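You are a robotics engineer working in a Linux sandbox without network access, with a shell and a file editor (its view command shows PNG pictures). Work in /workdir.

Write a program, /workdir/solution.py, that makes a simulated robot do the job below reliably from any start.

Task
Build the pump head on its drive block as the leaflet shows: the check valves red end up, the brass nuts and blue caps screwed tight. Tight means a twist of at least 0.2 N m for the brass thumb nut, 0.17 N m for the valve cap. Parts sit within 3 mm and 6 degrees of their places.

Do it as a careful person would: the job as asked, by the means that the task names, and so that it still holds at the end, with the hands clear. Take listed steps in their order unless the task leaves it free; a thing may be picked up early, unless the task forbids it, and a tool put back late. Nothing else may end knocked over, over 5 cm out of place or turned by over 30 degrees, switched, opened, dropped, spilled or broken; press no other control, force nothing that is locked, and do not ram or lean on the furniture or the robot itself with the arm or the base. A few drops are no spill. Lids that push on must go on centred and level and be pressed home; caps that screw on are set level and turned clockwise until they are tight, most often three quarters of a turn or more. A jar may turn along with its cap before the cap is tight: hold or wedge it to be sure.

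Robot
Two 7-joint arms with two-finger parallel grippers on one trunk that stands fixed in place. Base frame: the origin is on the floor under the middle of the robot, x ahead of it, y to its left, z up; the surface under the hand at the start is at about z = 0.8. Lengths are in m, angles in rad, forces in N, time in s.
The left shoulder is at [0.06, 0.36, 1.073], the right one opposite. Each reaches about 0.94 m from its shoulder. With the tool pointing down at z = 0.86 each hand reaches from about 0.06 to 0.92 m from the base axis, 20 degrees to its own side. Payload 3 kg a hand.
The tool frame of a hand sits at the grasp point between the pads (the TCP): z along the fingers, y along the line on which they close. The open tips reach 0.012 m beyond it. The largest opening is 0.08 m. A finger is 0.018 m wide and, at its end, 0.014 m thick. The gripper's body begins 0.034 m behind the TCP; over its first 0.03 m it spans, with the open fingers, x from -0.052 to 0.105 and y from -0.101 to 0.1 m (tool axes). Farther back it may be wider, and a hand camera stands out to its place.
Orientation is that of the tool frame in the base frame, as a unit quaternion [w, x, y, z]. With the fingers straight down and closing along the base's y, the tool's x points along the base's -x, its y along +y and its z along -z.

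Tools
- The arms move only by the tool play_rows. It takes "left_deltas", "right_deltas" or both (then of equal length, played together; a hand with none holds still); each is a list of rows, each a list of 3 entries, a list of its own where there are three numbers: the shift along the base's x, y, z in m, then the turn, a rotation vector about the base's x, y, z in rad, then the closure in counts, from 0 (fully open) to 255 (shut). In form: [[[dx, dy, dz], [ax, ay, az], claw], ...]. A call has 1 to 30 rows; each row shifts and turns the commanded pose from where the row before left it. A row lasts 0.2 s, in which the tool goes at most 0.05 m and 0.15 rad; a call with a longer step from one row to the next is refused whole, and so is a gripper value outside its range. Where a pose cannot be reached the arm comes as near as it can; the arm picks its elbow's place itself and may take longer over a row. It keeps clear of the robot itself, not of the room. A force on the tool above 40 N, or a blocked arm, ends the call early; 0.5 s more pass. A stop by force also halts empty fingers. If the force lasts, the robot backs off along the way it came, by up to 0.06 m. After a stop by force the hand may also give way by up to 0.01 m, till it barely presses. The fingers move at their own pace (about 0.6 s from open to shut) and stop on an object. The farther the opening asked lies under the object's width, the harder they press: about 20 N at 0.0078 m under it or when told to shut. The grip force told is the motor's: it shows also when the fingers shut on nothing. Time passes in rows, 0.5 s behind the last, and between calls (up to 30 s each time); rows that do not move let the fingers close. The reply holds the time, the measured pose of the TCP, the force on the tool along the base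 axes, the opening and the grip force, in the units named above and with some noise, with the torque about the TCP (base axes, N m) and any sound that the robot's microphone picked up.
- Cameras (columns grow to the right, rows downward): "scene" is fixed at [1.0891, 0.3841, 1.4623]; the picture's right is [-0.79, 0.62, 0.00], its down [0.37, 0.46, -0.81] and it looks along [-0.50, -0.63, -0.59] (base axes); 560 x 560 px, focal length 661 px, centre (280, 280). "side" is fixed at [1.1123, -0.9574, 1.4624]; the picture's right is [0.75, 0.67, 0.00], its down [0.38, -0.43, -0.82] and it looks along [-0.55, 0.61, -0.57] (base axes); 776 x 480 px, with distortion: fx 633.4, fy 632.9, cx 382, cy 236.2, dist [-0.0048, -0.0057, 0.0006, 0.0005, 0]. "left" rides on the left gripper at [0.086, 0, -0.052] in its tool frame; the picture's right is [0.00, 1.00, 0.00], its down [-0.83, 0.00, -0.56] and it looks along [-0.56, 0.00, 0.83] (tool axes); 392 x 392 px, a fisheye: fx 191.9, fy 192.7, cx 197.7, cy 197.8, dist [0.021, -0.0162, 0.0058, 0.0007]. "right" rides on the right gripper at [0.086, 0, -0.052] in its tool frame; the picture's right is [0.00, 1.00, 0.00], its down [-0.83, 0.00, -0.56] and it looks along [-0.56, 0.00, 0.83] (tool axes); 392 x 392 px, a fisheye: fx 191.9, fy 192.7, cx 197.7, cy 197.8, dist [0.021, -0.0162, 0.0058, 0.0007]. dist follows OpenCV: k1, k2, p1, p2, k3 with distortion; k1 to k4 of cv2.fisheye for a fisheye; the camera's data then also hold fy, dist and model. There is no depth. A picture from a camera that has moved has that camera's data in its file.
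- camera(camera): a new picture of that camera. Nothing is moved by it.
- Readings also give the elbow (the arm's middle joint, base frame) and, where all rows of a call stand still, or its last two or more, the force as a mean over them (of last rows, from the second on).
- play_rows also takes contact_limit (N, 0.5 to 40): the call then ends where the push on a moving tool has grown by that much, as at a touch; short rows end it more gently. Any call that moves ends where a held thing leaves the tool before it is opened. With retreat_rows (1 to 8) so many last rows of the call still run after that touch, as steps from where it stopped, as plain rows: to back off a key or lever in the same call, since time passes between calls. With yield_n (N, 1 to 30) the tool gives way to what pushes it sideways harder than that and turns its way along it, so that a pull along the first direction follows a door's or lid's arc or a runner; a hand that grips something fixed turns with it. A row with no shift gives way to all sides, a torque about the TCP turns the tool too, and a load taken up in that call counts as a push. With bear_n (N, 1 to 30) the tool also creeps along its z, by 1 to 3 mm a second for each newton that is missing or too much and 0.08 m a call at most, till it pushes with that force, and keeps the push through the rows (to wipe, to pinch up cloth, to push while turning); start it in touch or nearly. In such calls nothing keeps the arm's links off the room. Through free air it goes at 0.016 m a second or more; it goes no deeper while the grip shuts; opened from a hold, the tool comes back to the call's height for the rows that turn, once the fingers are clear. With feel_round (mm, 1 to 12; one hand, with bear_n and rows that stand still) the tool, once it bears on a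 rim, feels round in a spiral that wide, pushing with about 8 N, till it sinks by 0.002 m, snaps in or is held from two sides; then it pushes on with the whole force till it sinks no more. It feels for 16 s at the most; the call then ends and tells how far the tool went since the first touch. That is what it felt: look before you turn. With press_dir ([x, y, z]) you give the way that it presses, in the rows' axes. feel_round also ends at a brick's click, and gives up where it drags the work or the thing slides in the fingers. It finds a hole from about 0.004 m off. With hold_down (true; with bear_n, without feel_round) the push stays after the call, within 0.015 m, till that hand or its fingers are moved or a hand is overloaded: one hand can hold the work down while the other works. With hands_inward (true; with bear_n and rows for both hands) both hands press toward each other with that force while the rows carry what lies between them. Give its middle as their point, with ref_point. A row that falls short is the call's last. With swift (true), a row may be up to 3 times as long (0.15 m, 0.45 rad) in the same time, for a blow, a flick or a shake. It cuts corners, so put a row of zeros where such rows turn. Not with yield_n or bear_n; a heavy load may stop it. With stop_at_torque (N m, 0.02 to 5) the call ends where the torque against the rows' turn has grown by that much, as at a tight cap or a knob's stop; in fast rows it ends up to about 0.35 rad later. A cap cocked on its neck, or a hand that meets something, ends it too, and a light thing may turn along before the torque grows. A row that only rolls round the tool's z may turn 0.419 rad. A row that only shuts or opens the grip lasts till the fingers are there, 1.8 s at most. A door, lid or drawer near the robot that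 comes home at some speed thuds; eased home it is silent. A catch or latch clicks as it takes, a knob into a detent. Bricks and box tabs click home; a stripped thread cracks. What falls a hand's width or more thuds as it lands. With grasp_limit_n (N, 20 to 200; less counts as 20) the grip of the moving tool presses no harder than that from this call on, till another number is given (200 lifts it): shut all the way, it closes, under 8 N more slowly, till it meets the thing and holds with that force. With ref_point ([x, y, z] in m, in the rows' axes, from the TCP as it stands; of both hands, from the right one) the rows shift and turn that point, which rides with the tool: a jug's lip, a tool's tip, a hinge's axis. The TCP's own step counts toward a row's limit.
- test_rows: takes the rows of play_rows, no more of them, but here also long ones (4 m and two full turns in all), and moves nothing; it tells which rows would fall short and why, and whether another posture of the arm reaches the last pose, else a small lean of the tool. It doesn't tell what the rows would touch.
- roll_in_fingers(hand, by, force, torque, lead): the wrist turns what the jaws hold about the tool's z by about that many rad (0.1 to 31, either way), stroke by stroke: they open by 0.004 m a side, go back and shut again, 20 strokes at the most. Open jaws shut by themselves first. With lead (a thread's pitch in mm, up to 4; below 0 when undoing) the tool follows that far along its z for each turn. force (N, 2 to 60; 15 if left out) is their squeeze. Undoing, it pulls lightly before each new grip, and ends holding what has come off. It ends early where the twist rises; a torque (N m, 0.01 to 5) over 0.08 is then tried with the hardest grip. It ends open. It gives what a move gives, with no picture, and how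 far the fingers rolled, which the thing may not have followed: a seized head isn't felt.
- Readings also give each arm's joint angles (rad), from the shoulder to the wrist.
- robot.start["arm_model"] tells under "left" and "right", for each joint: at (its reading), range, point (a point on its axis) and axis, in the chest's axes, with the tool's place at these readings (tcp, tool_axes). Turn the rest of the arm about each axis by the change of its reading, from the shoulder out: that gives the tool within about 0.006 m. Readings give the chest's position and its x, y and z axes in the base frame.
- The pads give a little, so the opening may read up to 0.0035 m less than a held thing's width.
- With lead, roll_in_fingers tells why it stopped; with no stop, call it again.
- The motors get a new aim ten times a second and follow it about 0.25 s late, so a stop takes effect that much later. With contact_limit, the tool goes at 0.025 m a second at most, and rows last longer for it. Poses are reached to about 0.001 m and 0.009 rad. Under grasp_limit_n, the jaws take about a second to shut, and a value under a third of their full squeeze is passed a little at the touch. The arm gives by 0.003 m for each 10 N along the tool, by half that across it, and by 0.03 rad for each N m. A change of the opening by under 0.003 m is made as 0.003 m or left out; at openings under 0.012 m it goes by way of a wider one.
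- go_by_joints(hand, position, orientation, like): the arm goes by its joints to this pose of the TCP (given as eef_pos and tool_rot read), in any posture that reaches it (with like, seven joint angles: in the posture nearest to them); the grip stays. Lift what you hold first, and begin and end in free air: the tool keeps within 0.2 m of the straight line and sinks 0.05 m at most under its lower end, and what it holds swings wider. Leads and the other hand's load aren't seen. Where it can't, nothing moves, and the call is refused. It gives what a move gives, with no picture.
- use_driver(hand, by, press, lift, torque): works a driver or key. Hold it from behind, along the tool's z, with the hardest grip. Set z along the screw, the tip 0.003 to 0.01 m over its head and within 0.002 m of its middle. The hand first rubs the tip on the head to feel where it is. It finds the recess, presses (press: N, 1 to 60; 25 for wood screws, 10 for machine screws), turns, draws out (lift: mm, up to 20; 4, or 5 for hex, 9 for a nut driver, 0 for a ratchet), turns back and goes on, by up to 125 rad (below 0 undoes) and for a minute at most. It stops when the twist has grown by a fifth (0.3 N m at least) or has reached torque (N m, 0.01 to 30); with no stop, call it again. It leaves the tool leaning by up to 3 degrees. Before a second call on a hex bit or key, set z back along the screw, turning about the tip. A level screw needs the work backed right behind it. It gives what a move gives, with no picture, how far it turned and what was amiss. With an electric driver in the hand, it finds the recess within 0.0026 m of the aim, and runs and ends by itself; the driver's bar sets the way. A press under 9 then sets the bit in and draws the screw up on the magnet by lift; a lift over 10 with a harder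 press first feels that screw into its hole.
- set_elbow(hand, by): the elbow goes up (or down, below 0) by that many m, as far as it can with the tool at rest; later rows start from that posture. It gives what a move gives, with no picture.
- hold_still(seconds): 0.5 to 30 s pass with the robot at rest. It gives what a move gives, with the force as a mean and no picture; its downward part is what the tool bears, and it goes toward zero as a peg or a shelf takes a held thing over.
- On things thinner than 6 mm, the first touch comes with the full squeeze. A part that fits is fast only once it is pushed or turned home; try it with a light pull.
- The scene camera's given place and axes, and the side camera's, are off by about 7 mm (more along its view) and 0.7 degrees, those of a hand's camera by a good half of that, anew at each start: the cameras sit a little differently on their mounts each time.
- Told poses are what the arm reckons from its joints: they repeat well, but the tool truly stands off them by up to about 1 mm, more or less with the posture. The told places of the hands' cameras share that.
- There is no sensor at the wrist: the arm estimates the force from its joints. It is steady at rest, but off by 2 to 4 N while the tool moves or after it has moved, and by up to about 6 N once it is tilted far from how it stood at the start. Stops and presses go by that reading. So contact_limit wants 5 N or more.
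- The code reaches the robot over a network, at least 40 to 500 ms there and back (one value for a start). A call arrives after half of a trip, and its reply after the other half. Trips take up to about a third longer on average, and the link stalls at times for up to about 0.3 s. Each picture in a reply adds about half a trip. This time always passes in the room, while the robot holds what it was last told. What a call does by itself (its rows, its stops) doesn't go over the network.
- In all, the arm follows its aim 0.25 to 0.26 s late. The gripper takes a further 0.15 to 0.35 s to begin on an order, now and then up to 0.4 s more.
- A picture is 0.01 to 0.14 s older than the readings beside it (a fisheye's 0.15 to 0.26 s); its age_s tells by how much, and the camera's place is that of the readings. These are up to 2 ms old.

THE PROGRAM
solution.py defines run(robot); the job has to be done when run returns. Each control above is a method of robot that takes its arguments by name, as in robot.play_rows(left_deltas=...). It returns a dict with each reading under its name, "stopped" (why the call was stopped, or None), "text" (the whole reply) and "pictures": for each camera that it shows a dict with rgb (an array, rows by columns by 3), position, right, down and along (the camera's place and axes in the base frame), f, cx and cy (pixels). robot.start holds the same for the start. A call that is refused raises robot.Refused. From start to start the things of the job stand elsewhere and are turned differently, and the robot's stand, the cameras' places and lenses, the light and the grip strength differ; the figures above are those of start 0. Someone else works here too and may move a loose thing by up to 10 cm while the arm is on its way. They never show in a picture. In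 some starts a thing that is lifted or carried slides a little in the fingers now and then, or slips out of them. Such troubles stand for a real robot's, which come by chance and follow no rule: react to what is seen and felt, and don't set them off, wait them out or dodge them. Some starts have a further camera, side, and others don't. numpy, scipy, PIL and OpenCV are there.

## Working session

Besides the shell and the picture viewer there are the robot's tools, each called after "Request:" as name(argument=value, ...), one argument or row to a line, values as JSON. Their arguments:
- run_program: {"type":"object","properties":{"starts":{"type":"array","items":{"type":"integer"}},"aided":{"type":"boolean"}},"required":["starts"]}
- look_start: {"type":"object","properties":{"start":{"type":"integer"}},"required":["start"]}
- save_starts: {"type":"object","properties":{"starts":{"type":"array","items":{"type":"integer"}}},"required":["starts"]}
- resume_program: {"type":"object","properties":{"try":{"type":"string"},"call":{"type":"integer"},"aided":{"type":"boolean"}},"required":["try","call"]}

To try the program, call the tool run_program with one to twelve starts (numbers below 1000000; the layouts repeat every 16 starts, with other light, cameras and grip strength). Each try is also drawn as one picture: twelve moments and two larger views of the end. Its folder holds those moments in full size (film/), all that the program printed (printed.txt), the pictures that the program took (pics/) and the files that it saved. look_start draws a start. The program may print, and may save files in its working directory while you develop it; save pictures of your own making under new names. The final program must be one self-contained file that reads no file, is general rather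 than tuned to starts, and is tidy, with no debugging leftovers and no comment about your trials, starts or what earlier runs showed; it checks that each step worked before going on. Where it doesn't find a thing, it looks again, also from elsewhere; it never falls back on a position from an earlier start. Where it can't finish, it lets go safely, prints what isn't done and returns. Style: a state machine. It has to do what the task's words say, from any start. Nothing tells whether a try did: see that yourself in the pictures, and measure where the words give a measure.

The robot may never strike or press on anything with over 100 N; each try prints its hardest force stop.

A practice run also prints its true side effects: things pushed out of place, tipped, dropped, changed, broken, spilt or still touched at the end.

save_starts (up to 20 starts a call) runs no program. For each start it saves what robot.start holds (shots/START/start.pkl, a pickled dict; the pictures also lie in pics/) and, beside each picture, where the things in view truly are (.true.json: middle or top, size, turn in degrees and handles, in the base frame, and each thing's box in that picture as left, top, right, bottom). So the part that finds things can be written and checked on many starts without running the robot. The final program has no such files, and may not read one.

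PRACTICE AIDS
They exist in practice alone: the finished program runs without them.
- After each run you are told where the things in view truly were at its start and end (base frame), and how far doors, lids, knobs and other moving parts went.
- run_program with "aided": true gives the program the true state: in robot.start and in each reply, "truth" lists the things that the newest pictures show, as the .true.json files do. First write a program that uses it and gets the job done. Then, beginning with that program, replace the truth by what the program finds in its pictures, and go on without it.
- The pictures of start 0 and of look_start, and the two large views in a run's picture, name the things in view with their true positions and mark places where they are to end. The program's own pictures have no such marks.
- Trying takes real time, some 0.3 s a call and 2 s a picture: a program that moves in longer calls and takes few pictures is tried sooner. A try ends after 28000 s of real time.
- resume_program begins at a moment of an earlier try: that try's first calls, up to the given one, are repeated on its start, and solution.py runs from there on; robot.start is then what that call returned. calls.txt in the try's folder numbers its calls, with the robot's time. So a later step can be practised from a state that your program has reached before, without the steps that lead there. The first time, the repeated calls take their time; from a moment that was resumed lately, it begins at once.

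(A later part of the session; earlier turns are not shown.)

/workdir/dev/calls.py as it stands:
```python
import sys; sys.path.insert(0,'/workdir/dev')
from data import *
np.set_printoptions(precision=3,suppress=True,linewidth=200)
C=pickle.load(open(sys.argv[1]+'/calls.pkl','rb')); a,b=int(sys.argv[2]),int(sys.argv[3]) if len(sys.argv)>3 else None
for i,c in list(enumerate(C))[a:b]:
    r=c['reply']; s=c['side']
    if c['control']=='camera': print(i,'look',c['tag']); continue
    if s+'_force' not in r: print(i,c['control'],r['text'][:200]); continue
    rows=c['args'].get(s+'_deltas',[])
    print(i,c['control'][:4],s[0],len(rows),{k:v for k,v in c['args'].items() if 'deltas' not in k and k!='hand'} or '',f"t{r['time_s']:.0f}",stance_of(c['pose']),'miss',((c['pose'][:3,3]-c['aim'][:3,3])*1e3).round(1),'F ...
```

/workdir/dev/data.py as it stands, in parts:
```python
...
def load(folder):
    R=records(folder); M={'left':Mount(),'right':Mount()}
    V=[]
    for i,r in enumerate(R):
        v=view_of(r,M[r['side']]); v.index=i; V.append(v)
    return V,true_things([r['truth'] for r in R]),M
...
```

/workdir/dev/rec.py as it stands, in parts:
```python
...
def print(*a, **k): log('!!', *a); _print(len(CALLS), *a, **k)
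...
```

```bash
cd /workdir; pkill -f mon.txt; pkill -f 'while true'; awk '$1>=425 && $1<=500' runs/025_start0/log.txt | cut -c1-190; echo; python3 dev/calls.py runs/025_start0 444 456 q | cut -c1-260
```

```text
 429   measure brass thumb nut [ 0.3  0.3 -0.3] merit 0.74 [#120 #121 #122] <true [ 0.8  0.2 -0.2] z0.8 yaw-44 tilt0>
 429 PICK t710 brass thumb nut@[ 0.6792 -0.0102  0.8   ]/-0.0 
 437   between sup 0.73 #123 <true [ 0.8  0.2 -0.5] z0.8 yaw-44 tilt0>
 440   hold [-0.18  0.5  -0.29] sup 0.72 w 0.0256 [#124] <true [-0.2 -0.2  0.2] z0.825 yaw-44 tilt0>
 440     slide 0.72 [ 0.1  0.  -0.1] [-0. -0. -0.]
 440 CARRY t724 brass thumb nut@[ 0.6792 -0.0109  0.8253]/0.0 
 442   hold [-0.19  0.03 -0.26] sup 0.73 w 0.0256 [#125] <true [ 0.2 -0.7 -0.5] z0.93 yaw-70 tilt0>
 442     slide 0.73 [ 0.1  0.  -0.1] [ 0. -0.  0.]
 444   hold [-0.17  0.04 -0.26] sup 0.75 w 0.0256 [#126] <true [ 0.1 -0.4  0.4] z0.93 yaw-70 tilt0>
 444     slide 0.75 [ 0.1  0.  -0.1] [ 0. -0.  0.]
 446   hold [-0.16  0.02 -0.27] sup 0.76 w 0.0256 [#127] <true [ 0.2 -0.4  0.5] z0.93 yaw-70 tilt0>
 446     slide 0.76 [ 0.2  0.  -0.1] [-0. -0. -0.]
 446   measure drive block [0.6 0.1 0.1] merit 0.77 [#125 #126 #127] <true [ 0.4  0.  -0.6] z0.8 yaw94 tilt0>
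 446 INSERT t732 brass thumb nut@[ 0.6128 -0.2106  0.93  ]/-26.4 
 451   hold [-0.18  0.04 -0.27] sup 0.74 w 0.0256 [#128] <true [ 0.6 -0.9 -0.5] z0.909 yaw-70 tilt1>
 451     slide 0.74 [ 0.1 -0.  -0.1] [-0. -0. -0.]
 451   over sup 0.80 #128 <true [ 0.4  0.  -0.5] z0.8 yaw94 tilt0>
 452   insert 0.1023 0.1000 <true [ 0.5 -0.  -0.8] z0.902 yaw-70 tilt0>
 453   felt 0.0989 -1.5000 <true [1.1 0.4 2.6] z0.902 yaw-70 tilt0>
 453 SCREW t751 brass thumb nut@[ 0.613  -0.2113  0.8989]/-26.9 
 453   sector -2.3029 -2.3029 0.6137 -0.2113 0.9149 <true [1.1 0.4 2.6] z0.902 yaw-70 tilt0>
 453 !! screw: the hand has no room to turn the brass thumb nut
 453 RECOVER t751 brass thumb nut@[ 0.613  -0.2113  0.8989]/-26.9 
 455 SEARCH t754 brass thumb nut@[ 0.613  -0.2113  0.8989]/-26.9 
 466   measure drive block [ 0.  -0.1 -0.1] merit 0.77 [#130 #131 #132 #133] <true [ 0.4  0.1 -0.4] z0.8 yaw94 tilt0>
 466   measure valve cap [ 0.  -0.1 -0.6] merit 0.76 [#130 #131 #132 #133] <true [-0.1 -0.6  0.6] z0.8 yaw-17 tilt0>
 466 INSPECT t771 brass thumb nut@[ 0.613  -0.2114  0.8989]/-27.0 
 472   measure drive block [-0.1 -0.   0.1] merit 0.78 [#134 #135 #136] <true [ 0.4  0.1 -0.6] z0.8 yaw94 tilt0>
 472   seated 0.7157 [0.     0.0003 0.0058] [#134 #135 #136] <true [1.1 0.5 2.6] z0.902 yaw-70 tilt0>
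 472 !! the brass thumb nut is not where it was
 472 SEARCH t780 brass thumb nut@[ 0.613  -0.2114  0.8989]/-27.0 
 482   measure drive block [-0.1 -0.1  0. ] merit 0.77 [#138 #139 #140 #141] <true [ 0.4  0.2 -0.5] z0.8 yaw94 tilt0>
 482   measure valve cap [-0.  -0.1 -0.6] merit 0.79 [#138 #139 #140 #141] <true [-0.1 -0.5  0.6] z0.8 yaw-17 tilt0>
 482   measure brass thumb nut [0.4 0.6 3.1] merit 0.70 [#138 #139 #140 #141] <true [ 0.7 -0.1 -0.5] z0.902 yaw-70 tilt0>
 482 PLAN t795 brass thumb nut@[ 0.6134 -0.2108  0.8989]/-26.7 
 482 APPROACH t795 brass thumb nut@[ 0.6134 -0.2108  0.8989]/-26.7 right [ 0.613 -0.211  0.915  4.246  0.     0.   ] spot None
 488   measure brass thumb nut [0.1 0.2 2.1] merit 0.70 [#142 #143 #144] <true [ 0.6 -0.4  0.5] z0.902 yaw-70 tilt0>
 488 PICK t804 brass thumb nut@[ 0.6135 -0.2106  0.8989]/-26.8 
 494   between sup 0.14 #145 <true [ 0.6 -0.4  2.6] z0.902 yaw-70 tilt0>
 494 !! pick: the brass thumb nut is not between the fingers
 494 RECOVER t812 brass thumb nut@[ 0.6135 -0.2106  0.8989]/-26.8 
 495 SEARCH t814 brass thumb nut@[ 0.6135 -0.2106  0.8989]/-26.8 

444 play r 5  t732 [ 0.614 -0.21   0.946 -2.294  0.002  0.004] miss [ -9.4 -70.7  -0. ] F [0.9, -0.8, -1.1] w 0.0256 q [ 0.13  0.23  0.14  2.11 -0.05  0.8  -0.55] 
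445 look carry
446 play r 5 {'contact_limit': 7} t735 [ 0.614 -0.21   0.925 -2.294  0.002  0.004] miss [  0.3   0.6 -21.5] F [0.1, -0.7, -1.2] w 0.0256 q [ 0.13  0.27  0.14  2.12 -0.06  0.75 -0.54] 
447 play r 1  t736 [ 0.614 -0.21   0.925 -2.294  0.002  0.004] miss [-0.4  0.5 -0.3] F [0.3, -0.7, -1.2] w 0.0256 q [ 0.13  0.27  0.14  2.12 -0.06  0.75 -0.54] 
448 play r 2  t737 [ 0.614 -0.211  0.926 -2.288  0.002 -0.005] miss [ 0.2 -0.   0.7] F [1.1, 0.6, -1.2] w 0.0256 q [ 0.12  0.27  0.14  2.12 -0.05  0.76 -0.56] 
449 play r 2  t738 [ 0.614 -0.211  0.925 -2.292 -0.005  0.004] miss [ 0.2 -0.2 -0.4] F [0.5, -1.0, -1.6] w 0.0256 q [ 0.12  0.27  0.14  2.13 -0.05  0.74 -0.55] 
450 look insert
451 play r 3 {'contact_limit': 7} t740 [ 0.614 -0.211  0.918 -2.292 -0.008  0.001] miss [ 0.2  0.1 -6.7] F [1.4, -0.8, 0.1] w 0.0256 q [ 0.12  0.28  0.14  2.13 -0.06  0.73 -0.55] stopped in row 3 (right hand): the force on the tool changed by as much as was as
452 play r 3 {'bear_n': 8, 'press_dir': [0, 0, -1], 'feel_round': 3} t751 [ 0.614 -0.211  0.915 -2.303 -0.013 -0.001] miss [-0.6 -0.5 -3.4] F [1.6, -0.9, -1.5] w 0.0256 q [ 0.12  0.28  0.14  2.13 -0.05  0.72 -0.55] stopped in row 3 (right hand): it sank and be
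453 play r 1  t752 [ 0.614 -0.211  0.915 -2.303 -0.013 -0.001] miss [0. 0. 0.] F [1.8, -0.8, -1.1] w 0.0346 q [ 0.12  0.28  0.14  2.13 -0.05  0.72 -0.55] 
454 play r 6  t754 [ 0.613 -0.211  0.965 -2.303 -0.013 -0.001] miss [-0.5  0.  50. ] F [1.1, -1.2, -0.1] w 0.0346 q [ 0.12  0.2   0.15  2.11 -0.03  0.83 -0.56] 
455 play r 1  t756 [ 0.613 -0.211  0.965 -2.303 -0.013 -0.001] miss [-0.4  0.  -0.1] F [1.3, -1.0, 0.0] w 0.08 q [ 0.12  0.2   0.15  2.11 -0.03  0.83 -0.56] 
```

```bash
cd /workdir; awk '$1>=80 && $1<=156' runs/025_start2/log.txt | cut -c1-170; python3 dev/calls.py runs/025_start2 96 106 | cut -c1-220;  awk '$1>=838 && $1<=900' runs/025_start2/log.txt | cut -c1-170; python3 dev/calls.py runs/025_start2 845 860 | cut -c1-220
```

```text
  86   measure drive block [-0.   0.   0.3] merit 0.64 [#32 #33 #34 #35] <true [ 0.3 -0.7 -0.8] z0.8 yaw89 tilt0>
  86   stock piston holder [0.81[ 0.542 -0.052] 0.50[ 0.942 -0.42 ] 0.49[ 0.94  -0.453] 0.38[ 0.611 -0.621] 0.33[ 1.09  -0.714]] 
  86   stock valve holder [0.85[ 0.699 -0.09 ] 0.49[ 0.948 -0.392] 0.48[ 0.946 -0.482] 0.42[ 0.946 -0.447] 0.42[ 0.946 -0.437]] 
  86   stock wash plate [0.70[ 0.944 -0.437] 0.21[ 0.613 -0.617] 0.13[0.301 0.175]] 
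  86   stock pump head [0.65[ 0.613 -0.616] 0.41[ 0.633 -0.661] 0.35[ 0.593 -0.57 ]] 
  86   stock valve cap [0.72[ 0.78  -0.443] 0.70[ 0.816 -0.131] 0.00[ 0.761 -0.364] 0.00[ 0.582 -0.448]] 
  86   stock brass thumb nut [0.81[ 0.767 -0.368] 0.67[ 0.582 -0.451]] 
  86   stock link capillary [0.65[0.599 0.135] 0.30[0.559 0.148] 0.30[0.578 0.104]] 
  86   stock piston seal [0.74[ 0.575 -0.273] 0.67[ 0.751 -0.028] 0.09[ 0.793 -0.195] 0.04[ 0.652 -0.694] 0.00[0.392 0.599]] 
  86   stock check valve [0.70[ 0.789 -0.197] 0.69[0.612 0.044] 0.02[ 0.697 -0.072] 0.00[ 0.697 -0.109]] 
  86   stock piston [0.62[ 0.546 -0.083] 0.59[ 0.551 -0.127] 0.22[ 0.925 -0.363] 0.17[0.407 0.595] 0.14[ 0.373 -0.211] 0.07[ 0.54 -0.02]] 
  86 PLAN t185  
  86 APPROACH t185 piston@[ 0.5514 -0.1272  0.806 ]/97.3 right [ 0.551 -0.127  0.843  4.315  0.     0.   ] spot None
  92   measure piston [ 0.3  0.3 -0.4] merit 0.67 [#36 #37 #38] <true [ 0.3 -0.2  0.4] z0.806 yaw97 tilt0>
  92 PICK t214 piston@[ 0.5517 -0.1268  0.806 ]/97.3 
 100   between sup 0.61 #39 <true [ 0.3 -0.2 -0. ] z0.806 yaw97 tilt0>
 103   hold [0.11 0.37 0.28] sup 0.68 w 0.0128 [#40] <true [ 0.  -0.2 -0.2] z0.831 yaw97 tilt1>
 103     slide 0.70 [-0.2  0.   0.4] [0. 0. 0.]
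 103 CARRY t228 piston@[ 0.5519 -0.1259  0.8312]/97.2 
 104 !! carry: the right arm did not get through (stopped in row 4 (right hand): the held thing left the tool; the commanded pose is now the measured one)
 104 RECOVER t230 piston@[ 0.5518 -0.1262  0.926 ]/97.2 
 105 SEARCH t232 piston@[ 0.5518 -0.1262  0.926 ]/97.2 
 116   measure piston holder [ 0.3 -0.4  1.1] merit 0.84 [#42 #43 #44 #45] <true [-0.3 -0.1 -1.1] z0.8 yaw97 tilt0>
 116   measure piston [-0.1  0.1  0.3] merit 0.65 [#42 #43 #44 #45] <true [ 0.2 -0.6 -0.3] z0.806 yaw97 tilt0>
 116   measure piston [0.8 0.4 1.3] merit 0.08 [#42 #43 #44 #45] <true [  -6.6   42.8 -121.3] z0.806 yaw97 tilt0>
 116   stock piston [0.19[ 0.729 -0.321] 0.16[ 0.564 -0.261] 0.16[ 0.58 -0.26] 0.14[ 0.73  -0.033] 0.14[ 0.552 -0.127] 0.13[ 0.733 -0.047]] <true [  -5.8   43.2 -120. ] z
 116 PLAN t251 piston@[ 0.5518 -0.1262  0.926 ]/97.2 
 116 APPROACH t251 piston@[ 0.5458 -0.0824  0.806 ]/97.2 right [ 0.546 -0.082  0.843  4.315  0.     0.   ] spot None
 122   measure piston [ 0.2  0.2 -0. ] merit 0.64 [#46 #47 #48] <true [-0.  -0.8  0. ] z0.806 yaw97 tilt0>
 122 PICK t260 piston@[ 0.546  -0.0822  0.806 ]/97.2 
 129   between sup 0.64 #49 <true [-0.  -0.8 -0. ] z0.806 yaw97 tilt0>
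 132   hold [-0.03  0.15  0.  ] sup 0.67 w 0.0128 [#50] <true [-0.   0.1 -0.2] z0.83 yaw97 tilt1>
 132     slide 0.67 [-0.1  0.   0. ] [-0.  0.  0.]
 132 CARRY t272 piston@[ 0.5462 -0.0822  0.8302]/97.2 
 134   hold [0.12 0.22 0.13] sup 0.70 w 0.0128 [#51] <true [ 0.  -0.2  0.3] z0.93 yaw75 tilt1>
 134     slide 0.70 [-0.1 -0.   0.2] [-0. -0. -0.]
 136   hold [0.08 0.14 0.11] sup 0.72 w 0.0128 [#52] <true [-0.3 -0.6 -0.1] z0.93 yaw74 tilt1>
 136     slide 0.69 [-0.  -0.   0.3] [-0. -0. -0.]
 138   hold [0.01 0.11 0.05] sup 0.74 w 0.0128 [#53] <true [-0.1 -0.3  0. ] z0.93 yaw74 tilt1>
 138     slide 0.74 [-0.1 -0.   0.3] [-0. -0.  0.]
 138   measure drive block [-0.3  0.  -0.1] merit 0.70 [#51 #52 #53] <true [ 0.4 -0.6 -0.4] z0.8 yaw89 tilt0>
 138 INSERT t282 piston@[ 0.6611 -0.3299  0.93  ]/74.3 
 144   hold [-0.04  0.23 -0.13] sup 0.67 w 0.0128 [#54] <true [-0.8 -0.6 -0.5] z0.854 yaw74 tilt1>
 144     slide 0.67 [ 0.1 -0.  -0. ] [ 0. -0.  0.]
 144   over sup 0.75 #54 <true [ 0.4 -0.6 -0.5] z0.8 yaw89 tilt0>
 145   insert 0.0357 1.3000 <true [-0.7 -0.4  0.3] z0.836 yaw75 tilt1>
 145 LET_GO t294 piston@[ 0.6618 -0.3307  0.8357]/74.4 
 147 INSPECT t297 piston@[ 0.6613 -0.3304  0.826 ]/74.3 
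 154   measure drive block [-0.2  0.2  0.3] merit 0.68 [#55 #56 #57] <true [ 0.5 -0.7 -0.8] z0.8 yaw89 tilt0>
 154   seated 0.7141 [ 0.     -0.0001 -0.0002] [#55 #56 #57] <true [ 0.8 -0.7 -0. ] z0.826 yaw74 tilt0>
 154 !! DEV skip piston
 154 PLAN t306  
 154 MOVE_LEAFLET t306 wash plate@[ 0.9435 -0.4375  0.8   ]/88.6 
96 play r 2  t222 [ 0.551 -0.126  0.843 -1.967  0.002 -0.001] miss [ 0.2  0.1 -1.3] F [-0.3, -1.3, 2.1] w 0.031 q  
97 play r 2  t223 [ 0.551 -0.127  0.843 -1.967  0.002 -0.001] miss [-0.4 -0.4  0.4] F [0.0, -1.8, 2.6] w 0.031 q  
98 play r 2  t224 [ 0.552 -0.128  0.843 -1.969  0.002 -0.001] miss [ 0.5 -0.7 -0.3] F [-0.4, -1.4, 2.2] w 0.031 q  
99 look pick
100 play r 1  t226 [ 0.552 -0.128  0.843 -1.969  0.002 -0.001] miss [ 0.2 -0.9  0.1] F [-0.4, -1.5, 2.6] w 0.0128 q  
101 play r 4  t228 [ 0.552 -0.127  0.868 -1.969  0.002 -0.001] miss [ 0.   0.3 25.3] F [1.0, -1.8, -0.7] w 0.0128 q  
102 look pick
103 play r 15  t230 [ 0.552 -0.127  0.963 -1.969  0.002 -0.001] miss [ 0.2 -0.2 95.1] F [-0.4, -1.7, -1.0] w 0.0 q  stopped in row 4 (right hand): the held thing left the tool; the commanded pose is now the
104 play r 6  t232 [ 0.552 -0.127  1.013 -1.969  0.002 -0.001] miss [-0.2 -0.1 49.9] F [-0.8, -0.9, 1.1] w 0.0 q  
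105 play r 1  t234 [ 0.552 -0.127  1.013 -1.969  0.002 -0.001] miss [-0.2 -0.1 -0.2] F [-0.8, -1.0, 1.0] w 0.0799 q  
 841   twisted 27.9000 <true [-2.8  2.3  2. ] z0.906 yaw42 tilt0>
 842 SCREW t1425 valve cap@[ 0.6638 -0.3313  0.907 ]/0.0 
 842   sector -3.8089 -0.8089 0.6638 -0.3313 0.9310 <true [-2.8  2.3 -1. ] z0.906 yaw52 tilt0>
 847   stroke 4.3000 <true [-1.8  2.3 -1. ] z0.906 yaw-114 tilt0>
 852   stroke 9.8000 <true [6.2 1.3 1. ] z0.907 yaw68 tilt4>
 857 !! screw: the right wrist did not get round (stopped in row 5 (right hand): the held thing left the tool; the commanded pose is now the measured one)
 857 RECOVER t1452 valve cap@[ 0.6638 -0.3313  0.907 ]/0.0 
 858 SEARCH t1454 valve cap@[ 0.6638 -0.3313  0.907 ]/0.0 
 869   measure drive block [0.1 5.9 1.7] merit 0.36 [#190 #191 #192 #193] <true [ 9.8 -1.1 -2.2] z0.8 yaw89 tilt0>
 869   block [0.36[ 0.673 -0.303] 0.21[ 0.675 -0.235] 0.16[ 0.606 -0.3  ]] <true [ 9.2  3.3 -2. ] z0.905 yaw-122 tilt0>
 869   stock piston [0.19[ 0.495 -0.478] 0.18[ 0.569 -0.151] 0.18[ 0.692 -0.138] 0.18[ 0.501 -0.455] 0.17[ 0.546 -0.083] 0.16[ 0.514 -0.472]] <true [ 9.2  3.3 -2. ] z0.90
 869 INSPECT t1473 valve cap@[ 0.6638 -0.3313  0.907 ]/0.0 
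 875   measure drive block [9.6 5.3 0.1] merit 0.67 [#194 #195 #196] <true [ 0.1 -0.3 -0.6] z0.8 yaw89 tilt0>
 875   measure pump head [-0.2 -1.1  0.6] merit 0.75 [#194 #195 #196] <true [-0.  -1.4 -0.6] z0.868 yaw88 tilt0>
 875   seated 0.7865 [ 0.0002 -0.0003  0.0014] [#194 #195 #196] <true [-1.1 -2.  -2. ] z0.905 yaw-122 tilt0>
 875 SCREW t1482 valve cap@[ 0.6725 -0.3269  0.904 ]/-1.7 
 875   sector -3.8024 -0.8024 0.6725 -0.3269 0.9280 <true [ 0.5 -1.1  1. ] z0.905 yaw-122 tilt0>
 880   stroke -0.8000 <true [ 0.5 -1.1  1. ] z0.905 yaw66 tilt0>
 885   stroke 0.9000 <true [ 0.5 -1.1  1. ] z0.905 yaw22 tilt0>
 886 TIGHTEN t1501 valve cap@[ 0.6725 -0.3269  0.904 ]/0.0 
 900   twist 0.0009 20.5000 False <true [ 0.5 -1.1 -0. ] z0.904 yaw-58 tilt0>
 900   twisted 20.5000 <true [ 0.5 -1.1 -0. ] z0.904 yaw-58 tilt0>
845 play r 1  t1431 [ 0.663 -0.332  0.93  -0.808  0.002  0.001] miss [-0.9 -0.3 -0.5] F [-1.7, -3.8, -0.2] w 0.022 q  
846 play r 9  t1433 [ 0.66  -0.328  0.93   2.477  0.006  0.002] miss [-3.7  3.1 -1.1] F [-12.8, 1.1, 4.3] w 0.022 q  
847 play r 1  t1436 [ 0.659 -0.328  0.93   2.477  0.006  0.002] miss [-4.7  3.3 -0.7] F [0.6, -3.5, 0.0] w 0.0299 q  
848 play r 9  t1438 [ 0.663 -0.331  0.929 -0.806  0.002 -0.004] miss [ 3.9 -2.7 -0.6] F [-0.4, -3.2, -0.2] w 0.0299 q  
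849 play r 1  t1439 [ 0.668 -0.335  0.93  -0.807 -0.005 -0.004] miss [ 9.1 -6.5  0.7] F [-1.1, -1.0, 0.7] w 0.0299 q  
850 play r 1  t1440 [ 0.667 -0.336  0.93  -0.808 -0.008 -0.008] miss [ 3.3 -4.4 -0.1] F [-5.8, -3.0, 1.6] w 0.0218 q  
851 play r 9  t1443 [ 0.664 -0.326  0.932  2.486 -0.003  0.003] miss [0.7 5.5 1.4] F [-14.1, 11.2, 9.8] w 0.022 q  
852 play r 1  t1445 [ 0.662 -0.325  0.93   2.484  0.003  0.01 ] miss [-1.5  5.9  0.8] F [-0.1, -2.8, 1.2] w 0.0299 q  
853 play r 9  t1448 [ 0.668 -0.334  0.929 -0.815 -0.007 -0.005] miss [ 6.2 -8.5 -1.5] F [-0.2, -1.9, -0.2] w 0.0299 q  
854 play r 1  t1449 [ 0.67  -0.34   0.928 -0.821 -0.011 -0.014] miss [  7.8 -14.6  -2.2] F [-1.3, -1.3, -0.8] w 0.0299 q  
855 play r 1  t1450 [ 0.67  -0.34   0.929 -0.823 -0.011 -0.014] miss [ 6.5 -8.3 -0.9] F [2.3, -1.8, -0.8] w 0.0196 q  
856 play r 9  t1452 [ 0.667 -0.349  0.928 -2.187  0.001 -0.021] miss [  2.8 -17.4  -1.1] F [0.9, -1.5, 0.9] w 0.0 q  stopped in row 5 (right hand): the held thing left the tool; the commanded pose is now the
857 play r 6  t1454 [ 0.667 -0.35   0.979 -2.188  0.001 -0.021] miss [ 0.  -1.  50.1] F [0.1, -2.5, -1.5] w 0.0 q  
858 play r 1  t1456 [ 0.667 -0.35   0.978 -2.188  0.001 -0.021] miss [ 0.  -0.9 -0.1] F [0.1, -2.6, -1.5] w 0.0799 q  
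859 play r 8  t1459 [ 0.67  -0.266  0.924 -1.666  0.299 -0.003] miss [  3.7  83.2 -54.2] F [0.6, -2.9, 1.0] w 0.0799 q  
```

```bash
cd /workdir; awk '$1>=118 && $1<=150' runs/025_start9/log.txt | cut -c1-170; python3 dev/calls.py runs/025_start9 128 146 | cut -c1-220
```

```text
 122   measure drive block [-0.   0.1  0.5] merit 0.65 [#45 #46 #47] <true [ 0.8 -0.7 -1. ] z0.8 yaw-116 tilt0>
 122   seated 0.6935 [-0.0001  0.0003 -0.0001] [#45 #46 #47] <true [-0.  -1.4 -0. ] z0.826 yaw77 tilt0>
 122 PLAN t248  
 122 APPROACH t248 piston@[ 0.6022 -0.003   0.806 ]/94.9 right [ 0.602 -0.003  0.843  4.536  0.     0.   ] spot None
 128   measure piston [-0.5  0.3  0. ] merit 0.64 [#48 #49 #50] <true [ 0.2 -1.3 -0. ] z0.806 yaw95 tilt0>
 128 PICK t257 piston@[ 0.6018 -0.0027  0.806 ]/94.9 
 135   between sup 0.65 #51 <true [ 0.2 -1.3 -0. ] z0.806 yaw95 tilt0>
 138 !! pick: the piston is not in the fingers
 138 RECOVER t269 piston@[ 0.6017 -0.0026  0.8307]/95.1 
 138 SET_DOWN t269 piston@[ 0.6017 -0.0026  0.8307]/95.1 right [ 0.602 -0.003  0.843 -1.747 -0.     0.   ] spot [0.5  0.08]
 139 !! set_down: the right arm did not get through (stopped in row 12 (right hand): the force on the tool passed its limit at 40 N (the readings are from after the stop)
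 139 RECOVER t272 piston@[0.4998 0.0803 0.8243]/95.1 
 139 SET_DOWN t272 piston@[0.4998 0.0803 0.8243]/95.1 right [ 0.602 -0.003  0.843 -1.747 -0.     0.   ] spot [0.5  0.08]
 140 !! set_down: the right arm did not get through (stopped in row 9 (right hand): the force on the tool passed its limit at 40 N (the readings are from after the stop);
 140 RECOVER t275 piston@[0.5005 0.0798 0.8245]/95.1 
 140 SET_DOWN t275 piston@[0.5005 0.0798 0.8245]/95.1 right [ 0.602 -0.003  0.843 -1.747 -0.     0.   ] spot [0.5  0.08]
 143 !! set_down: the right arm fell short
 143 RECOVER t280 piston@[0.5008 0.0809 0.8242]/95.0 
 143 SET_DOWN t280 piston@[0.5008 0.0809 0.8242]/95.0 right [ 0.602 -0.003  0.843 -1.747 -0.     0.   ] spot [0.5  0.08]
 146 !! set_down: the right arm fell short
 146 RECOVER t286 piston@[0.4995 0.0797 0.817 ]/95.0 
 146 SET_DOWN t286 piston@[0.4995 0.0797 0.817 ]/95.0 right [ 0.602 -0.003  0.843 -1.747 -0.     0.   ] spot [0.5  0.08]
 149 !! set_down: the piston is not in the fingers
 149 RECOVER t290 piston@[0.5001 0.0793 0.8186]/95.3 
 149 SET_DOWN t290 piston@[0.5001 0.0793 0.8186]/95.3 right [ 0.602 -0.003  0.843 -1.747 -0.     0.   ] spot [0.5  0.08]
128 play r 1  t259 [ 0.602 -0.002  0.897 -1.745 -0.     0.   ] miss [-0.4  0.6 -0.7] F [-0.6, 0.2, 1.5] w 0.0305 q  
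129 play r 3  t260 [ 0.602 -0.002  0.882 -1.745 -0.     0.   ] miss [ -0.5   0.6 -15.7] F [-0.7, 0.2, -1.0] w 0.0305 q  
130 play r 9 {'contact_limit': 7} t263 [ 0.601 -0.002  0.843 -1.745 -0.     0.   ] miss [ -0.7   0.7 -40.2] F [-2.1, 1.3, 0.3] w 0.0305 q  
131 play r 1  t264 [ 0.601 -0.002  0.843 -1.745 -0.     0.   ] miss [-0.8  0.7 -0.1] F [-2.0, 1.4, 0.3] w 0.0305 q  
132 play r 2  t265 [ 0.602 -0.003  0.843 -1.748 -0.003 -0.   ] miss [ 1.2 -0.4  0.4] F [-0.8, -0.1, 0.0] w 0.0305 q  
133 play r 2  t266 [ 0.602 -0.003  0.843 -1.744  0.     0.   ] miss [-0.  -0.1 -0.2] F [-2.1, -0.3, -0.8] w 0.0305 q  
134 look pick
135 play r 1  t267 [ 0.602 -0.003  0.843 -1.744  0.     0.   ] miss [ 0.  -0.1 -0.5] F [-2.2, -0.3, -0.7] w 0.013 q  
136 play r 4  t269 [ 0.602 -0.003  0.867 -1.744 -0.002  0.001] miss [-0.2 -0.1 24.2] F [0.8, -0.7, -1.4] w 0.0044 q  
137 look pick
138 play r 13  t272 [ 0.5    0.08   0.861 -1.744  0.002 -0.004] miss [-101.7   83.    -6.4] F [-1.2, 0.3, 1.2] w 0.0046 q  stopped in row 12 (right hand): the force on the tool passed its limit at 40 N (the readin
139 play r 10  t275 [ 0.501  0.08   0.861 -1.744  0.002 -0.004] miss [ 0.7 -0.5  0.2] F [-1.6, 0.8, -0.6] w 0.0046 q  stopped in row 9 (right hand): the force on the tool passed its limit at 40 N (the reading
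140 play r 10  t278 [ 0.501  0.08   0.861 -1.744  0.    -0.003] miss [ 0.3  0.7 -0.3] F [-1.3, -0.5, 9.4] w 0.0047 q  
141 play r 3  t279 [ 0.501  0.081  0.861 -1.745 -0.002  0.001] miss [-0.3  0.1  0. ] F [-1.5, -2.6, 16.6] w 0.0047 q  
142 play r 3  t280 [ 0.5    0.081  0.861 -1.745 -0.002  0.007] miss [-0.1  0.2  0. ] F [-1.9, -2.7, 24.7] w 0.0047 q  
143 play r 10  t283 [ 0.5    0.08   0.854 -1.745 -0.002  0.004] miss [-0.3 -0.5 -6.9] F [-1.2, -1.8, 19.5] w 0.0049 q  
144 play r 3  t284 [ 0.5    0.08   0.854 -1.745 -0.003 -0.003] miss [-0.5 -0.4  0. ] F [1.2, 0.3, 13.8] w 0.0049 q  
145 play r 3  t286 [ 0.5    0.079  0.854 -1.745 -0.002 -0.006] miss [ 0.  -0.4 -0.3] F [1.3, 0.6, 10.5] w 0.0049 q  
```

```bash
cd /workdir; awk '$1>=770 && $1<=845' runs/025_start2/log.txt | cut -c1-170; python3 dev/calls.py runs/025_start2 783 846 q | cut -c1-200; python3 - <<'E'
import pickle
C=pickle.load(open('/workdir/runs/025_start0/calls.pkl','rb')); print(C[452]['reply']['stopped']); print(C[452]['reply']['text'][:900])
E
```

```text
 771   between sup 0.60 #183 <true [-0.1 -0.2 -0. ] z0.8 yaw-144 tilt0>
 774   hold [-0.41  0.44 -0.37] sup 0.72 w 0.0221 [#184] <true [-0.4 -0.4  0.2] z0.825 yaw-143 tilt0>
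 774     slide 0.72 [ 0.1  0.  -0.2] [-0.  0. -0.]
 774 CARRY t1309 valve cap@[ 0.8165 -0.1305  0.8248]/0.0 
 776   hold [-0.4   0.06 -0.43] sup 0.71 w 0.0221 [#185] <true [ 0.2 -0.4  0. ] z0.942 yaw-147 tilt0>
 776     slide 0.71 [ 0.1 -0.  -0.3] [-0.   0.1 -0. ]
 778   hold [-0.38  0.06 -0.42] sup 0.70 w 0.0221 [#186] <true [ 0.3 -0.2  0.4] z0.962 yaw-147 tilt0>
 778     slide 0.69 [ 0.1  0.  -0.2] [-0.   0.1 -0. ]
 780   hold [-0.41 -0.01 -0.46] sup 0.70 w 0.0221 [#187] <true [ 0.3 -0.8  0. ] z0.942 yaw-147 tilt0>
 780     slide 0.71 [ 0.1  0.  -0.2] [-0.   0.1 -0. ]
 780   measure drive block [-0.3  0.2  0.5] merit 0.78 [#185 #186 #187] <true [ 0.7 -0.1 -1. ] z0.8 yaw87 tilt0>
 780   measure pump head [0.3 1.  0.5] merit 0.72 [#185 #186 #187] <true [ 0.3 -2.2 -0.5] z0.868 yaw87 tilt0>
 780 INSERT t1318 valve cap@[ 0.6627 -0.3322  0.942 ]/-3.3 
 784   hold [-0.39 -0.02 -0.41] sup 0.68 w 0.0221 [#188] <true [-0.3 -0.4 -0.1] z0.924 yaw-147 tilt0>
 784     slide 0.69 [ 0.1  0.  -0.2] [-0.  0. -0.]
 784   over sup 0.79 #188 <true [ 0.7 -0.1 -0.5] z0.8 yaw87 tilt0>
 785   insert 0.1097 4.6000 <true [ 0.4 -0.8  0.3] z0.91 yaw-147 tilt0>
 786   felt 0.1091 1.7000 <true [-1.5 -1.9 -1.1] z0.908 yaw-135 tilt0>
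 786 SCREW t1330 valve cap@[ 0.6636 -0.3311  0.9091]/-2.8 
 786   sector -3.8089 -0.8089 0.6638 -0.3313 0.9331 <true [-1.5 -1.9 -1.1] z0.908 yaw-135 tilt0>
 787   stroke 0.1000 <true [-1.5 -1.9 -1.1] z0.908 yaw128 tilt0>
 792   stroke -0.1000 <true [-2.5 -1.9 -2.1] z0.907 yaw-52 tilt0>
 797   stroke 1.0000 <true [-6.5  0.1 -2.1] z0.907 yaw-115 tilt0>
 802   stroke 0.2000 <true [-1.5  2.1 -2.1] z0.907 yaw-114 tilt0>
 807   stroke 2.0000 <true [-0.5  2.1 -2.1] z0.907 yaw-94 tilt0>
 812   stroke 0.1000 <true [-0.5  2.1 -2.1] z0.907 yaw-144 tilt0>
 817   stroke 0.1000 <true [-4.5  2.1 -2.1] z0.907 yaw156 tilt0>
 822   stroke -0.3000 <true [-2.5  2.1 -2.1] z0.906 yaw123 tilt0>
 823 TIGHTEN t1399 valve cap@[ 0.6638 -0.3313  0.904 ]/0.0 
 835   twist 0.0030 3.2000 True <true [-2.8  2.3  2. ] z0.906 yaw88 tilt0>
 841   twisted 27.9000 <true [-2.8  2.3  2. ] z0.906 yaw42 tilt0>
 842 SCREW t1425 valve cap@[ 0.6638 -0.3313  0.907 ]/0.0 
 842   sector -3.8089 -0.8089 0.6638 -0.3313 0.9310 <true [-2.8  2.3 -1. ] z0.906 yaw52 tilt0>
783 look insert
784 play r 6 {'contact_limit': 7} t1325 [ 0.663 -0.33   0.934 -2.154 -0.003  0.004] miss [  0.3   0.5 -14.3] F [-0.3, -2.1, 4.6] w 0.0221 q [ 0.21  0.33 -0.17  2.    0.08  0.81 -0.99] 
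785 play r 3 {'bear_n': 8, 'press_dir': [0, 0, -1], 'feel_round': 3} t1330 [ 0.664 -0.331  0.933 -2.143 -0.003  0.006] miss [ 1.2 -0.4  0.7] F [1.0, -1.8, 1.7] w 0.0218 q [ 0.21  0.33 -0.16  2.    0.0
786 play r 5  t1332 [ 0.664 -0.335  0.933  2.469 -0.006  0.006] miss [ 0.7 -4.1 -0.4] F [3.9, -8.2, 0.1] w 0.022 q [ 0.41  0.36 -0.39  1.99  0.17  0.82  0.61] 
787 play r 1  t1334 [ 0.664 -0.335  0.933  2.467 -0.005  0.007] miss [ 0.7 -4.1 -0. ] F [0.2, -0.8, 0.5] w 0.0299 q [ 0.41  0.36 -0.38  1.99  0.17  0.82  0.61] 
788 play r 9  t1336 [ 0.663 -0.332  0.933 -0.795 -0.005  0.011] miss [-1.3  3.9  0.4] F [-0.1, -1.3, -0.6] w 0.0299 q [-0.04  0.33  0.09  2.   -0.03  0.8  -2.28] 
789 play r 1  t1337 [ 0.662 -0.328  0.932 -0.804 -0.002 -0.001] miss [-2.   7.1 -0.7] F [-0.9, -5.8, -0.7] w 0.0302 q [-0.03  0.33  0.08  2.   -0.04  0.81 -2.26] 
790 play r 1  t1339 [ 0.66  -0.331  0.932 -0.806 -0.003 -0.003] miss [-4.2  0.7 -1.1] F [-11.2, -8.2, 2.0] w 0.0218 q [-0.03  0.33  0.08  2.01 -0.04  0.81 -2.26] 
791 play r 9  t1341 [ 0.664 -0.336  0.931  2.477 -0.007  0.002] miss [ 0.7 -5.1 -1.6] F [4.0, -17.3, -0.1] w 0.022 q [ 0.37  0.35 -0.35  2.    0.16  0.81  0.6 ] 
792 play r 1  t1343 [ 0.664 -0.336  0.931  2.478 -0.006 -0.   ] miss [ 0.7 -5.1 -0.9] F [-1.0, -0.5, -0.2] w 0.0299 q [ 0.37  0.36 -0.35  2.    0.16  0.81  0.6 ] 
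793 play r 9  t1346 [ 0.661 -0.328  0.932 -0.797 -0.001 -0.003] miss [-3.4  8.3  0.5] F [-5.3, -4.4, 2.3] w 0.0308 q [-0.05  0.33  0.11  2.   -0.05  0.81 -2.25] 
794 play r 1  t1347 [ 0.661 -0.327  0.932 -0.801 -0.    -0.004] miss [-3.8  9.2  0.6] F [-2.8, -11.9, 0.5] w 0.0311 q [-0.05  0.33  0.11  2.   -0.06  0.81 -2.25] 
795 play r 1  t1348 [ 0.659 -0.33   0.932 -0.812  0.007 -0.006] miss [-4.4  1.  -0.4] F [-7.3, -15.3, 1.6] w 0.022 q [-0.05  0.33  0.11  2.01 -0.06  0.8  -2.24] 
796 play r 9  t1351 [ 0.661 -0.334  0.931  2.477  0.003  0.003] miss [-2.6 -2.5 -1.3] F [-2.9, -22.4, 1.0] w 0.022 q [ 0.35  0.35 -0.32  2.    0.14  0.82  0.61] 
797 play r 1  t1353 [ 0.661 -0.333  0.931  2.48   0.004  0.001] miss [-2.6 -2.1 -0.6] F [0.3, -1.9, 0.2] w 0.0299 q [ 0.34  0.35 -0.32  2.    0.15  0.82  0.61] 
798 play r 9  t1355 [ 0.659 -0.327  0.932 -0.806  0.003 -0.003] miss [-1.9  6.9  0.9] F [-10.3, -8.0, 1.2] w 0.0313 q [-0.07  0.33  0.13  2.01 -0.07  0.8  -2.23] 
799 play r 1  t1356 [ 0.661 -0.328  0.932 -0.81   0.002 -0.01 ] miss [0.1 5.9 1. ] F [-14.7, -13.0, 1.9] w 0.0322 q [-0.07  0.34  0.13  2.   -0.07  0.82 -2.23] 
800 play r 1  t1358 [ 0.662 -0.33   0.932 -0.812  0.001 -0.008] miss [-1.7  1.7  0.3] F [-9.8, -18.7, 1.2] w 0.022 q [-0.07  0.34  0.13  2.   -0.07  0.82 -2.23] 
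801 play r 9  t1360 [ 0.662 -0.33   0.931  2.473  0.005  0.004] miss [-1.4  1.6 -0.3] F [-6.5, -18.8, 0.2] w 0.022 q [ 0.34  0.35 -0.31  2.    0.14  0.82  0.62] 
802 play r 1  t1362 [ 0.662 -0.33   0.931  2.477  0.007  0.005] miss [-1.4  1.8  0.5] F [0.4, -2.2, 0.2] w 0.0299 q [ 0.34  0.35 -0.3   2.    0.14  0.82  0.62] 
803 play r 9  t1365 [ 0.661 -0.322  0.931 -0.812 -0.001 -0.007] miss [-0.9  7.3  0.4] F [-10.8, -5.9, 3.6] w 0.0311 q [-0.08  0.34  0.15  2.   -0.07  0.82 -2.22] 
804 play r 1  t1366 [ 0.663 -0.324  0.932 -0.813 -0.003 -0.012] miss [0.5 5.2 0.5] F [-9.9, -7.2, 2.9] w 0.0311 q [-0.08  0.34  0.14  1.99 -0.07  0.83 -2.22] 
805 play r 1  t1367 [ 0.662 -0.328  0.931 -0.813 -0.008 -0.017] miss [-1.7  3.3  0.5] F [-15.4, -13.0, 4.3] w 0.0221 q [-0.08  0.34  0.14  1.99 -0.07  0.83 -2.23] 
806 play r 9  t1370 [ 0.665 -0.331  0.93   2.467 -0.002 -0.001] miss [ 0.8  0.1 -0.8] F [-7.2, -16.5, 2.0] w 0.0221 q [ 0.34  0.36 -0.3   2.    0.14  0.81  0.63] 
807 play r 1  t1372 [ 0.664 -0.331  0.93   2.469 -0.002 -0.001] miss [ 0.7  0.  -0. ] F [-0.5, 0.0, 1.1] w 0.0292 q [ 0.33  0.35 -0.3   2.    0.14  0.81  0.62] 
808 play r 9  t1374 [ 0.663 -0.324  0.929 -0.812 -0.006 -0.011] miss [-1.2  7.6 -0.7] F [-10.2, -4.7, 0.9] w 0.0304 q [-0.09  0.35  0.16  1.99 -0.08  0.82 -2.22] 
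809 play r 1  t1375 [ 0.663 -0.324  0.929 -0.816 -0.008 -0.012] miss [-1.1  7.6 -0.7] F [-10.1, -4.8, 0.7] w 0.0304 q [-0.09  0.35  0.16  1.99 -0.08  0.82 -2.21] 
810 play r 1  t1377 [ 0.662 -0.327  0.929 -0.815 -0.005 -0.009] miss [-1.7  4.3 -0.3] F [-13.2, -10.6, 1.4] w 0.022 q [-0.09  0.35  0.16  1.99 -0.08  0.82 -2.22] 
811 play r 9  t1379 [ 0.667 -0.333  0.928  2.466 -0.006 -0.002] miss [ 2.9 -1.3 -1.8] F [0.9, -23.0, 0.1] w 0.022 q [ 0.32  0.36 -0.29  1.99  0.13  0.8   0.63] 
812 play r 1  t1381 [ 0.667 -0.332  0.928  2.469 -0.004 -0.001] miss [ 2.8 -1.  -1.1] F [-0.8, -1.8, 0.0] w 0.0299 q [ 0.32  0.36 -0.29  1.99  0.14  0.8   0.63] 
813 play r 9  t1384 [ 0.663 -0.324  0.929 -0.808 -0.006 -0.011] miss [-3.1  8.2  0.6] F [-8.4, -6.0, 0.6] w 0.031 q [-0.1   0.35  0.17  1.99 -0.08  0.82 -2.22] 
814 play r 1  t1385 [ 0.663 -0.323  0.929 -0.81  -0.003 -0.003] miss [-4.   9.1  1. ] F [-2.5, -7.3, -2.5] w 0.0304 q [-0.1   0.34  0.18  2.   -0.08  0.81 -2.22] 
815 play r 1  t1386 [ 0.66  -0.326  0.929 -0.812 -0.004 -0.006] miss [-3.6  5.  -0.3] F [-10.7, -12.2, 0.9] w 0.022 q [-0.11  0.34  0.17  2.   -0.08  0.81 -2.22] 
816 play r 9  t1388 [ 0.663 -0.333  0.928  2.473 -0.004  0.001] miss [-0.7 -1.2 -0.9] F [0.3, -21.5, 0.1] w 0.022 q [ 0.3   0.35 -0.27  2.    0.12  0.8   0.64] 
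817 play r 1  t1390 [ 0.663 -0.333  0.928  2.477 -0.004  0.001] miss [-0.8 -1.3 -0.3] F [0.1, -1.0, 0.6] w 0.0299 q [ 0.3   0.35 -0.27  2.    0.13  0.8   0.63] 
818 play r 9  t1393 [ 0.66  -0.324  0.928 -0.81  -0.001 -0.007] miss [-2.7  9.   0.2] F [-9.5, -8.3, 1.4] w 0.0313 q [-0.11  0.34  0.18  2.   -0.09  0.81 -2.21] 
819 play r 1  t1394 [ 0.661 -0.324  0.928 -0.812 -0.001 -0.009] miss [-2.3  9.1  0.2] F [-12.1, -9.6, 2.1] w 0.0319 q [-0.11  0.34  0.18  2.   -0.09  0.81 -2.21] 
820 play r 1  t1395 [ 0.661 -0.327  0.929 -0.812  0.002 -0.01 ] miss [-2.8  4.2  0.6] F [-13.6, -16.3, 3.6] w 0.022 q [-0.11  0.34  0.18  2.   -0.09  0.81 -2.21] 
821 play r 8  t1398 [ 0.664 -0.33   0.927  2.933  0.006  0.003] miss [ 0.5  1.3 -0.9] F [-2.2, -21.6, -0.3] w 0.022 q [ 0.2   0.35 -0.16  1.99  0.08  0.81  0.21] 
822 play r 1  t1399 [ 0.664 -0.33   0.927  2.935  0.006  0.001] miss [ 0.6  1.5 -0.5] F [-1.0, -1.5, -0.1] w 0.0299 q [ 0.2   0.35 -0.16  1.99  0.08  0.81  0.2 ] 
823 play r 4  t1401 [ 0.664 -0.319  0.949  2.933  0.003 -0.006] miss [ 0.4 12.  20.9] F [-0.5, -3.2, 0.0] w 0.0299 q [ 0.22  0.32 -0.16  1.98  0.07  0.85  0.23] 
824 play r 3  t1402 [ 0.663 -0.332  0.949  2.943  0.003 -0.006] miss [ -0.7 -12.3  -0.1] F [0.6, -1.3, 1.1] w 0.0299 q [ 0.2   0.31 -0.16  1.99  0.07  0.85  0.2 ] 
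825 play r 8  t1405 [ 0.663 -0.331  0.949 -0.801  0.002  0.005] miss [-0.3  0.4  0.4] F [-0.7, -2.6, 0.0] w 0.0299 q [-0.12  0.31  0.18  1.99 -0.07  0.84 -2.24] 
826 play r 1  t1406 [ 0.664 -0.331  0.949 -0.81   0.002  0.005] miss [-0.1  0.   0.5] F [-0.7, -2.7, -0.1] w 0.0299 q [-0.12  0.31  0.18  1.99 -0.07  0.84 -2.24] 
827 play r 1  t1407 [ 0.664 -0.331  0.949 -0.81   0.002  0.005] miss [-0.1  0.   0.5] F [-0.5, -2.9, -0.1] w 0.013 q [-0.12  0.31  0.18  1.99 -0.07  0.84 -2.24] 
828 play r 1  t1408 [ 0.664 -0.331  0.949 -0.81   0.002  0.005] miss [-0.1 -0.1  0.5] F [-0.4, -2.7, -0.1] w 0.013 q [-0.12  0.31  0.18  1.99 -0.07  0.84 -2.24] 
829 play r 1  t1409 [ 0.664 -0.332  0.945 -0.81   0.002  0.005] miss [-0.2 -0.2 -3.1] F [0.0, -2.5, 1.9] w 0.013 q [-0.12  0.32  0.18  1.99 -0.07  0.83 -2.24] 
830 play r 1  t1410 [ 0.664 -0.332  0.945 -0.81   0.002  0.005] miss [-0.1 -0.2  0.3] F [-1.7, -2.7, 7.3] w 0.013 q [-0.12  0.32  0.18  1.99 -0.07  0.83 -2.24] 
831 play r 1  t1411 [ 0.664 -0.332  0.945 -0.81   0.003  0.003] miss [ 0.  -0.2  4. ] F [-4.5, -3.3, 14.5] w 0.0133 q [-0.12  0.32  0.18  1.99 -0.07  0.83 -2.24] 
832 play r 1  t1412 [ 0.664 -0.332  0.945 -0.81   0.003  0.003] miss [ 0.  -0.2  7.6] F [-6.7, -3.2, 20.4] w 0.0135 q [-0.12  0.32  0.18  1.99 -0.08  0.83 -2.23] 
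833 play r 1  t1412 [ 0.664 -0.332  0.945 -0.81   0.004  0.002] miss [ 0.  -0.3 11. ] F [-8.0, -3.5, 23.9] w 0.0137 q [-0.12  0.32  0.18  1.99 -0.08  0.83 -2.23] 
834 play r 21 {'stop_at_torque': 0.2} t1416 [ 0.664 -0.334  0.945 -1.412  0.004 -0.002] miss [ 0.1 -2.2 12.4] F [0.5, -2.4, 3.2] w 0.013 q [-0.04  0.32  0.1   1.99 -0.04  0.84 -1.66] stopped in row 10
835 play r 1  t1417 [ 0.664 -0.334  0.945 -1.412  0.006 -0.   ] miss [ 0.   0.  -0.1] F [-0.1, -3.0, 8.6] w 0.013 q [-0.04  0.32  0.1   1.99 -0.04  0.84 -1.66] 
836 play r 1  t1418 [ 0.664 -0.333  0.945 -1.412  0.003 -0.   ] miss [0.1 0.1 3.5] F [-2.5, -3.2, 15.8] w 0.0131 q [-0.05  0.32  0.1   1.99 -0.04  0.84 -1.66] 
837 play r 1  t1419 [ 0.664 -0.333  0.945 -1.412  0.003 -0.   ] miss [0.3 0.1 7.2] F [-4.8, -3.4, 21.3] w 0.0131 q [-0.05  0.32  0.1   1.99 -0.04  0.84 -1.66] 
838 play r 1  t1420 [ 0.664 -0.333  0.945 -1.409  0.003 -0.   ] miss [ 0.4  0.2 10.3] F [-5.6, -3.7, 23.5] w 0.0133 q [-0.05  0.32  0.1   1.99 -0.04  0.84 -1.66] 
839 play r 1  t1420 [ 0.664 -0.333  0.945 -1.409  0.003 -0.   ] miss [ 0.5  0.2 11.7] F [-6.7, -3.8, 25.4] w 0.0133 q [-0.05  0.32  0.1   1.99 -0.04  0.84 -1.66] 
840 play r 12  t1424 [ 0.661 -0.335  0.945 -2.204  0.001 -0.007] miss [-3.1 -1.8 12.6] F [-16.7, -6.7, 27.9] w 0.0139 q [ 0.05  0.31 -0.01  1.99  0.01  0.84 -0.9 ] 
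841 play r 4  t1425 [ 0.663 -0.333  0.951 -2.204  0.003 -0.004] miss [-0.5  0.7 19. ] F [0.8, -2.8, -1.3] w 0.013 q [ 0.05  0.3  -0.01  1.98  0.    0.86 -0.9 ] 
842 play r 1  t1427 [ 0.663 -0.333  0.951 -2.204  0.003 -0.004] miss [-0.5  0.7 -0.9] F [0.9, -2.7, -1.5] w 0.0299 q [ 0.05  0.3  -0.01  1.98  0.    0.86 -0.9 ] 
843 play r 4  t1428 [ 0.664 -0.333  0.951 -0.803  0.005 -0.007] miss [ 0.   1.  -0.8] F [0.8, -1.3, -0.2] w 0.0299 q [-0.12  0.31  0.18  1.98 -0.08  0.86 -2.24] 
844 play r 3  t1430 [ 0.663 -0.331  0.93  -0.808  0.002  0.001] miss [ -0.5   2.7 -21.9] F [1.2, -2.2, -0.2] w 0.0299 q [-0.12  0.34  0.18  2.   -0.08  0.8  -2.23] 
845 play r 1  t1431 [ 0.663 -0.332  0.93  -0.808  0.002  0.001] miss [-0.9 -0.3 -0.5] F [-1.7, -3.8, -0.2] w 0.022 q [-0.12  0.34  0.18  2.   -0.08  0.8  -2.23] 
stopped in row 3 (right hand): it sank and bears again, or is held from two sides; the commanded pose is now the measured one
time_s: 751.0
left_eef_pos: [0.4588, 0.5499, 1.18]
left_tool_rot: [0.001, 0.003, 1.0, 0.001]
left_force: [0.3, -1.5, -0.3]
left_mean force: [0.13, -1.65, -0.52]
left_ft_torque: [0.07, 0.16, 0.0]
left_grip_width: 0.08
left_gripper_force: 0.1
left_joint angles: [-0.248, -0.382, -0.166, 2.183, -0.065, 1.333, -0.393]
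left_elbow: [0.0158, 0.363, 1.397]
right_eef_pos: [0.6137, -0.2113, 0.915]
right_tool_rot: [0.006, -0.407, 0.913, 0.003]
right_force: [1.6, -0.9, -1.5]
right_mean force: [0.93, -1.34, 6.56]
right_ft_torque: [-0.16, 0.22, -0.11]
right_grip_width: 0.0256
right_gripper_force: 19.6
right_joint angles: [0.122, 0.284, 0.141, 2.135, -0.051, 0.716, -0.545]
right_elbow: [0.224, -0.3281, 1.3531]
right joints allow a turn about the tool's z of: [2.793, -3.665]
the right tool went since the first touch: [-0.0005, -0.0005, -0.0033]
chest position: [0.0001, -0.0001, 1.0731]
chest axes: [[1.0,
```

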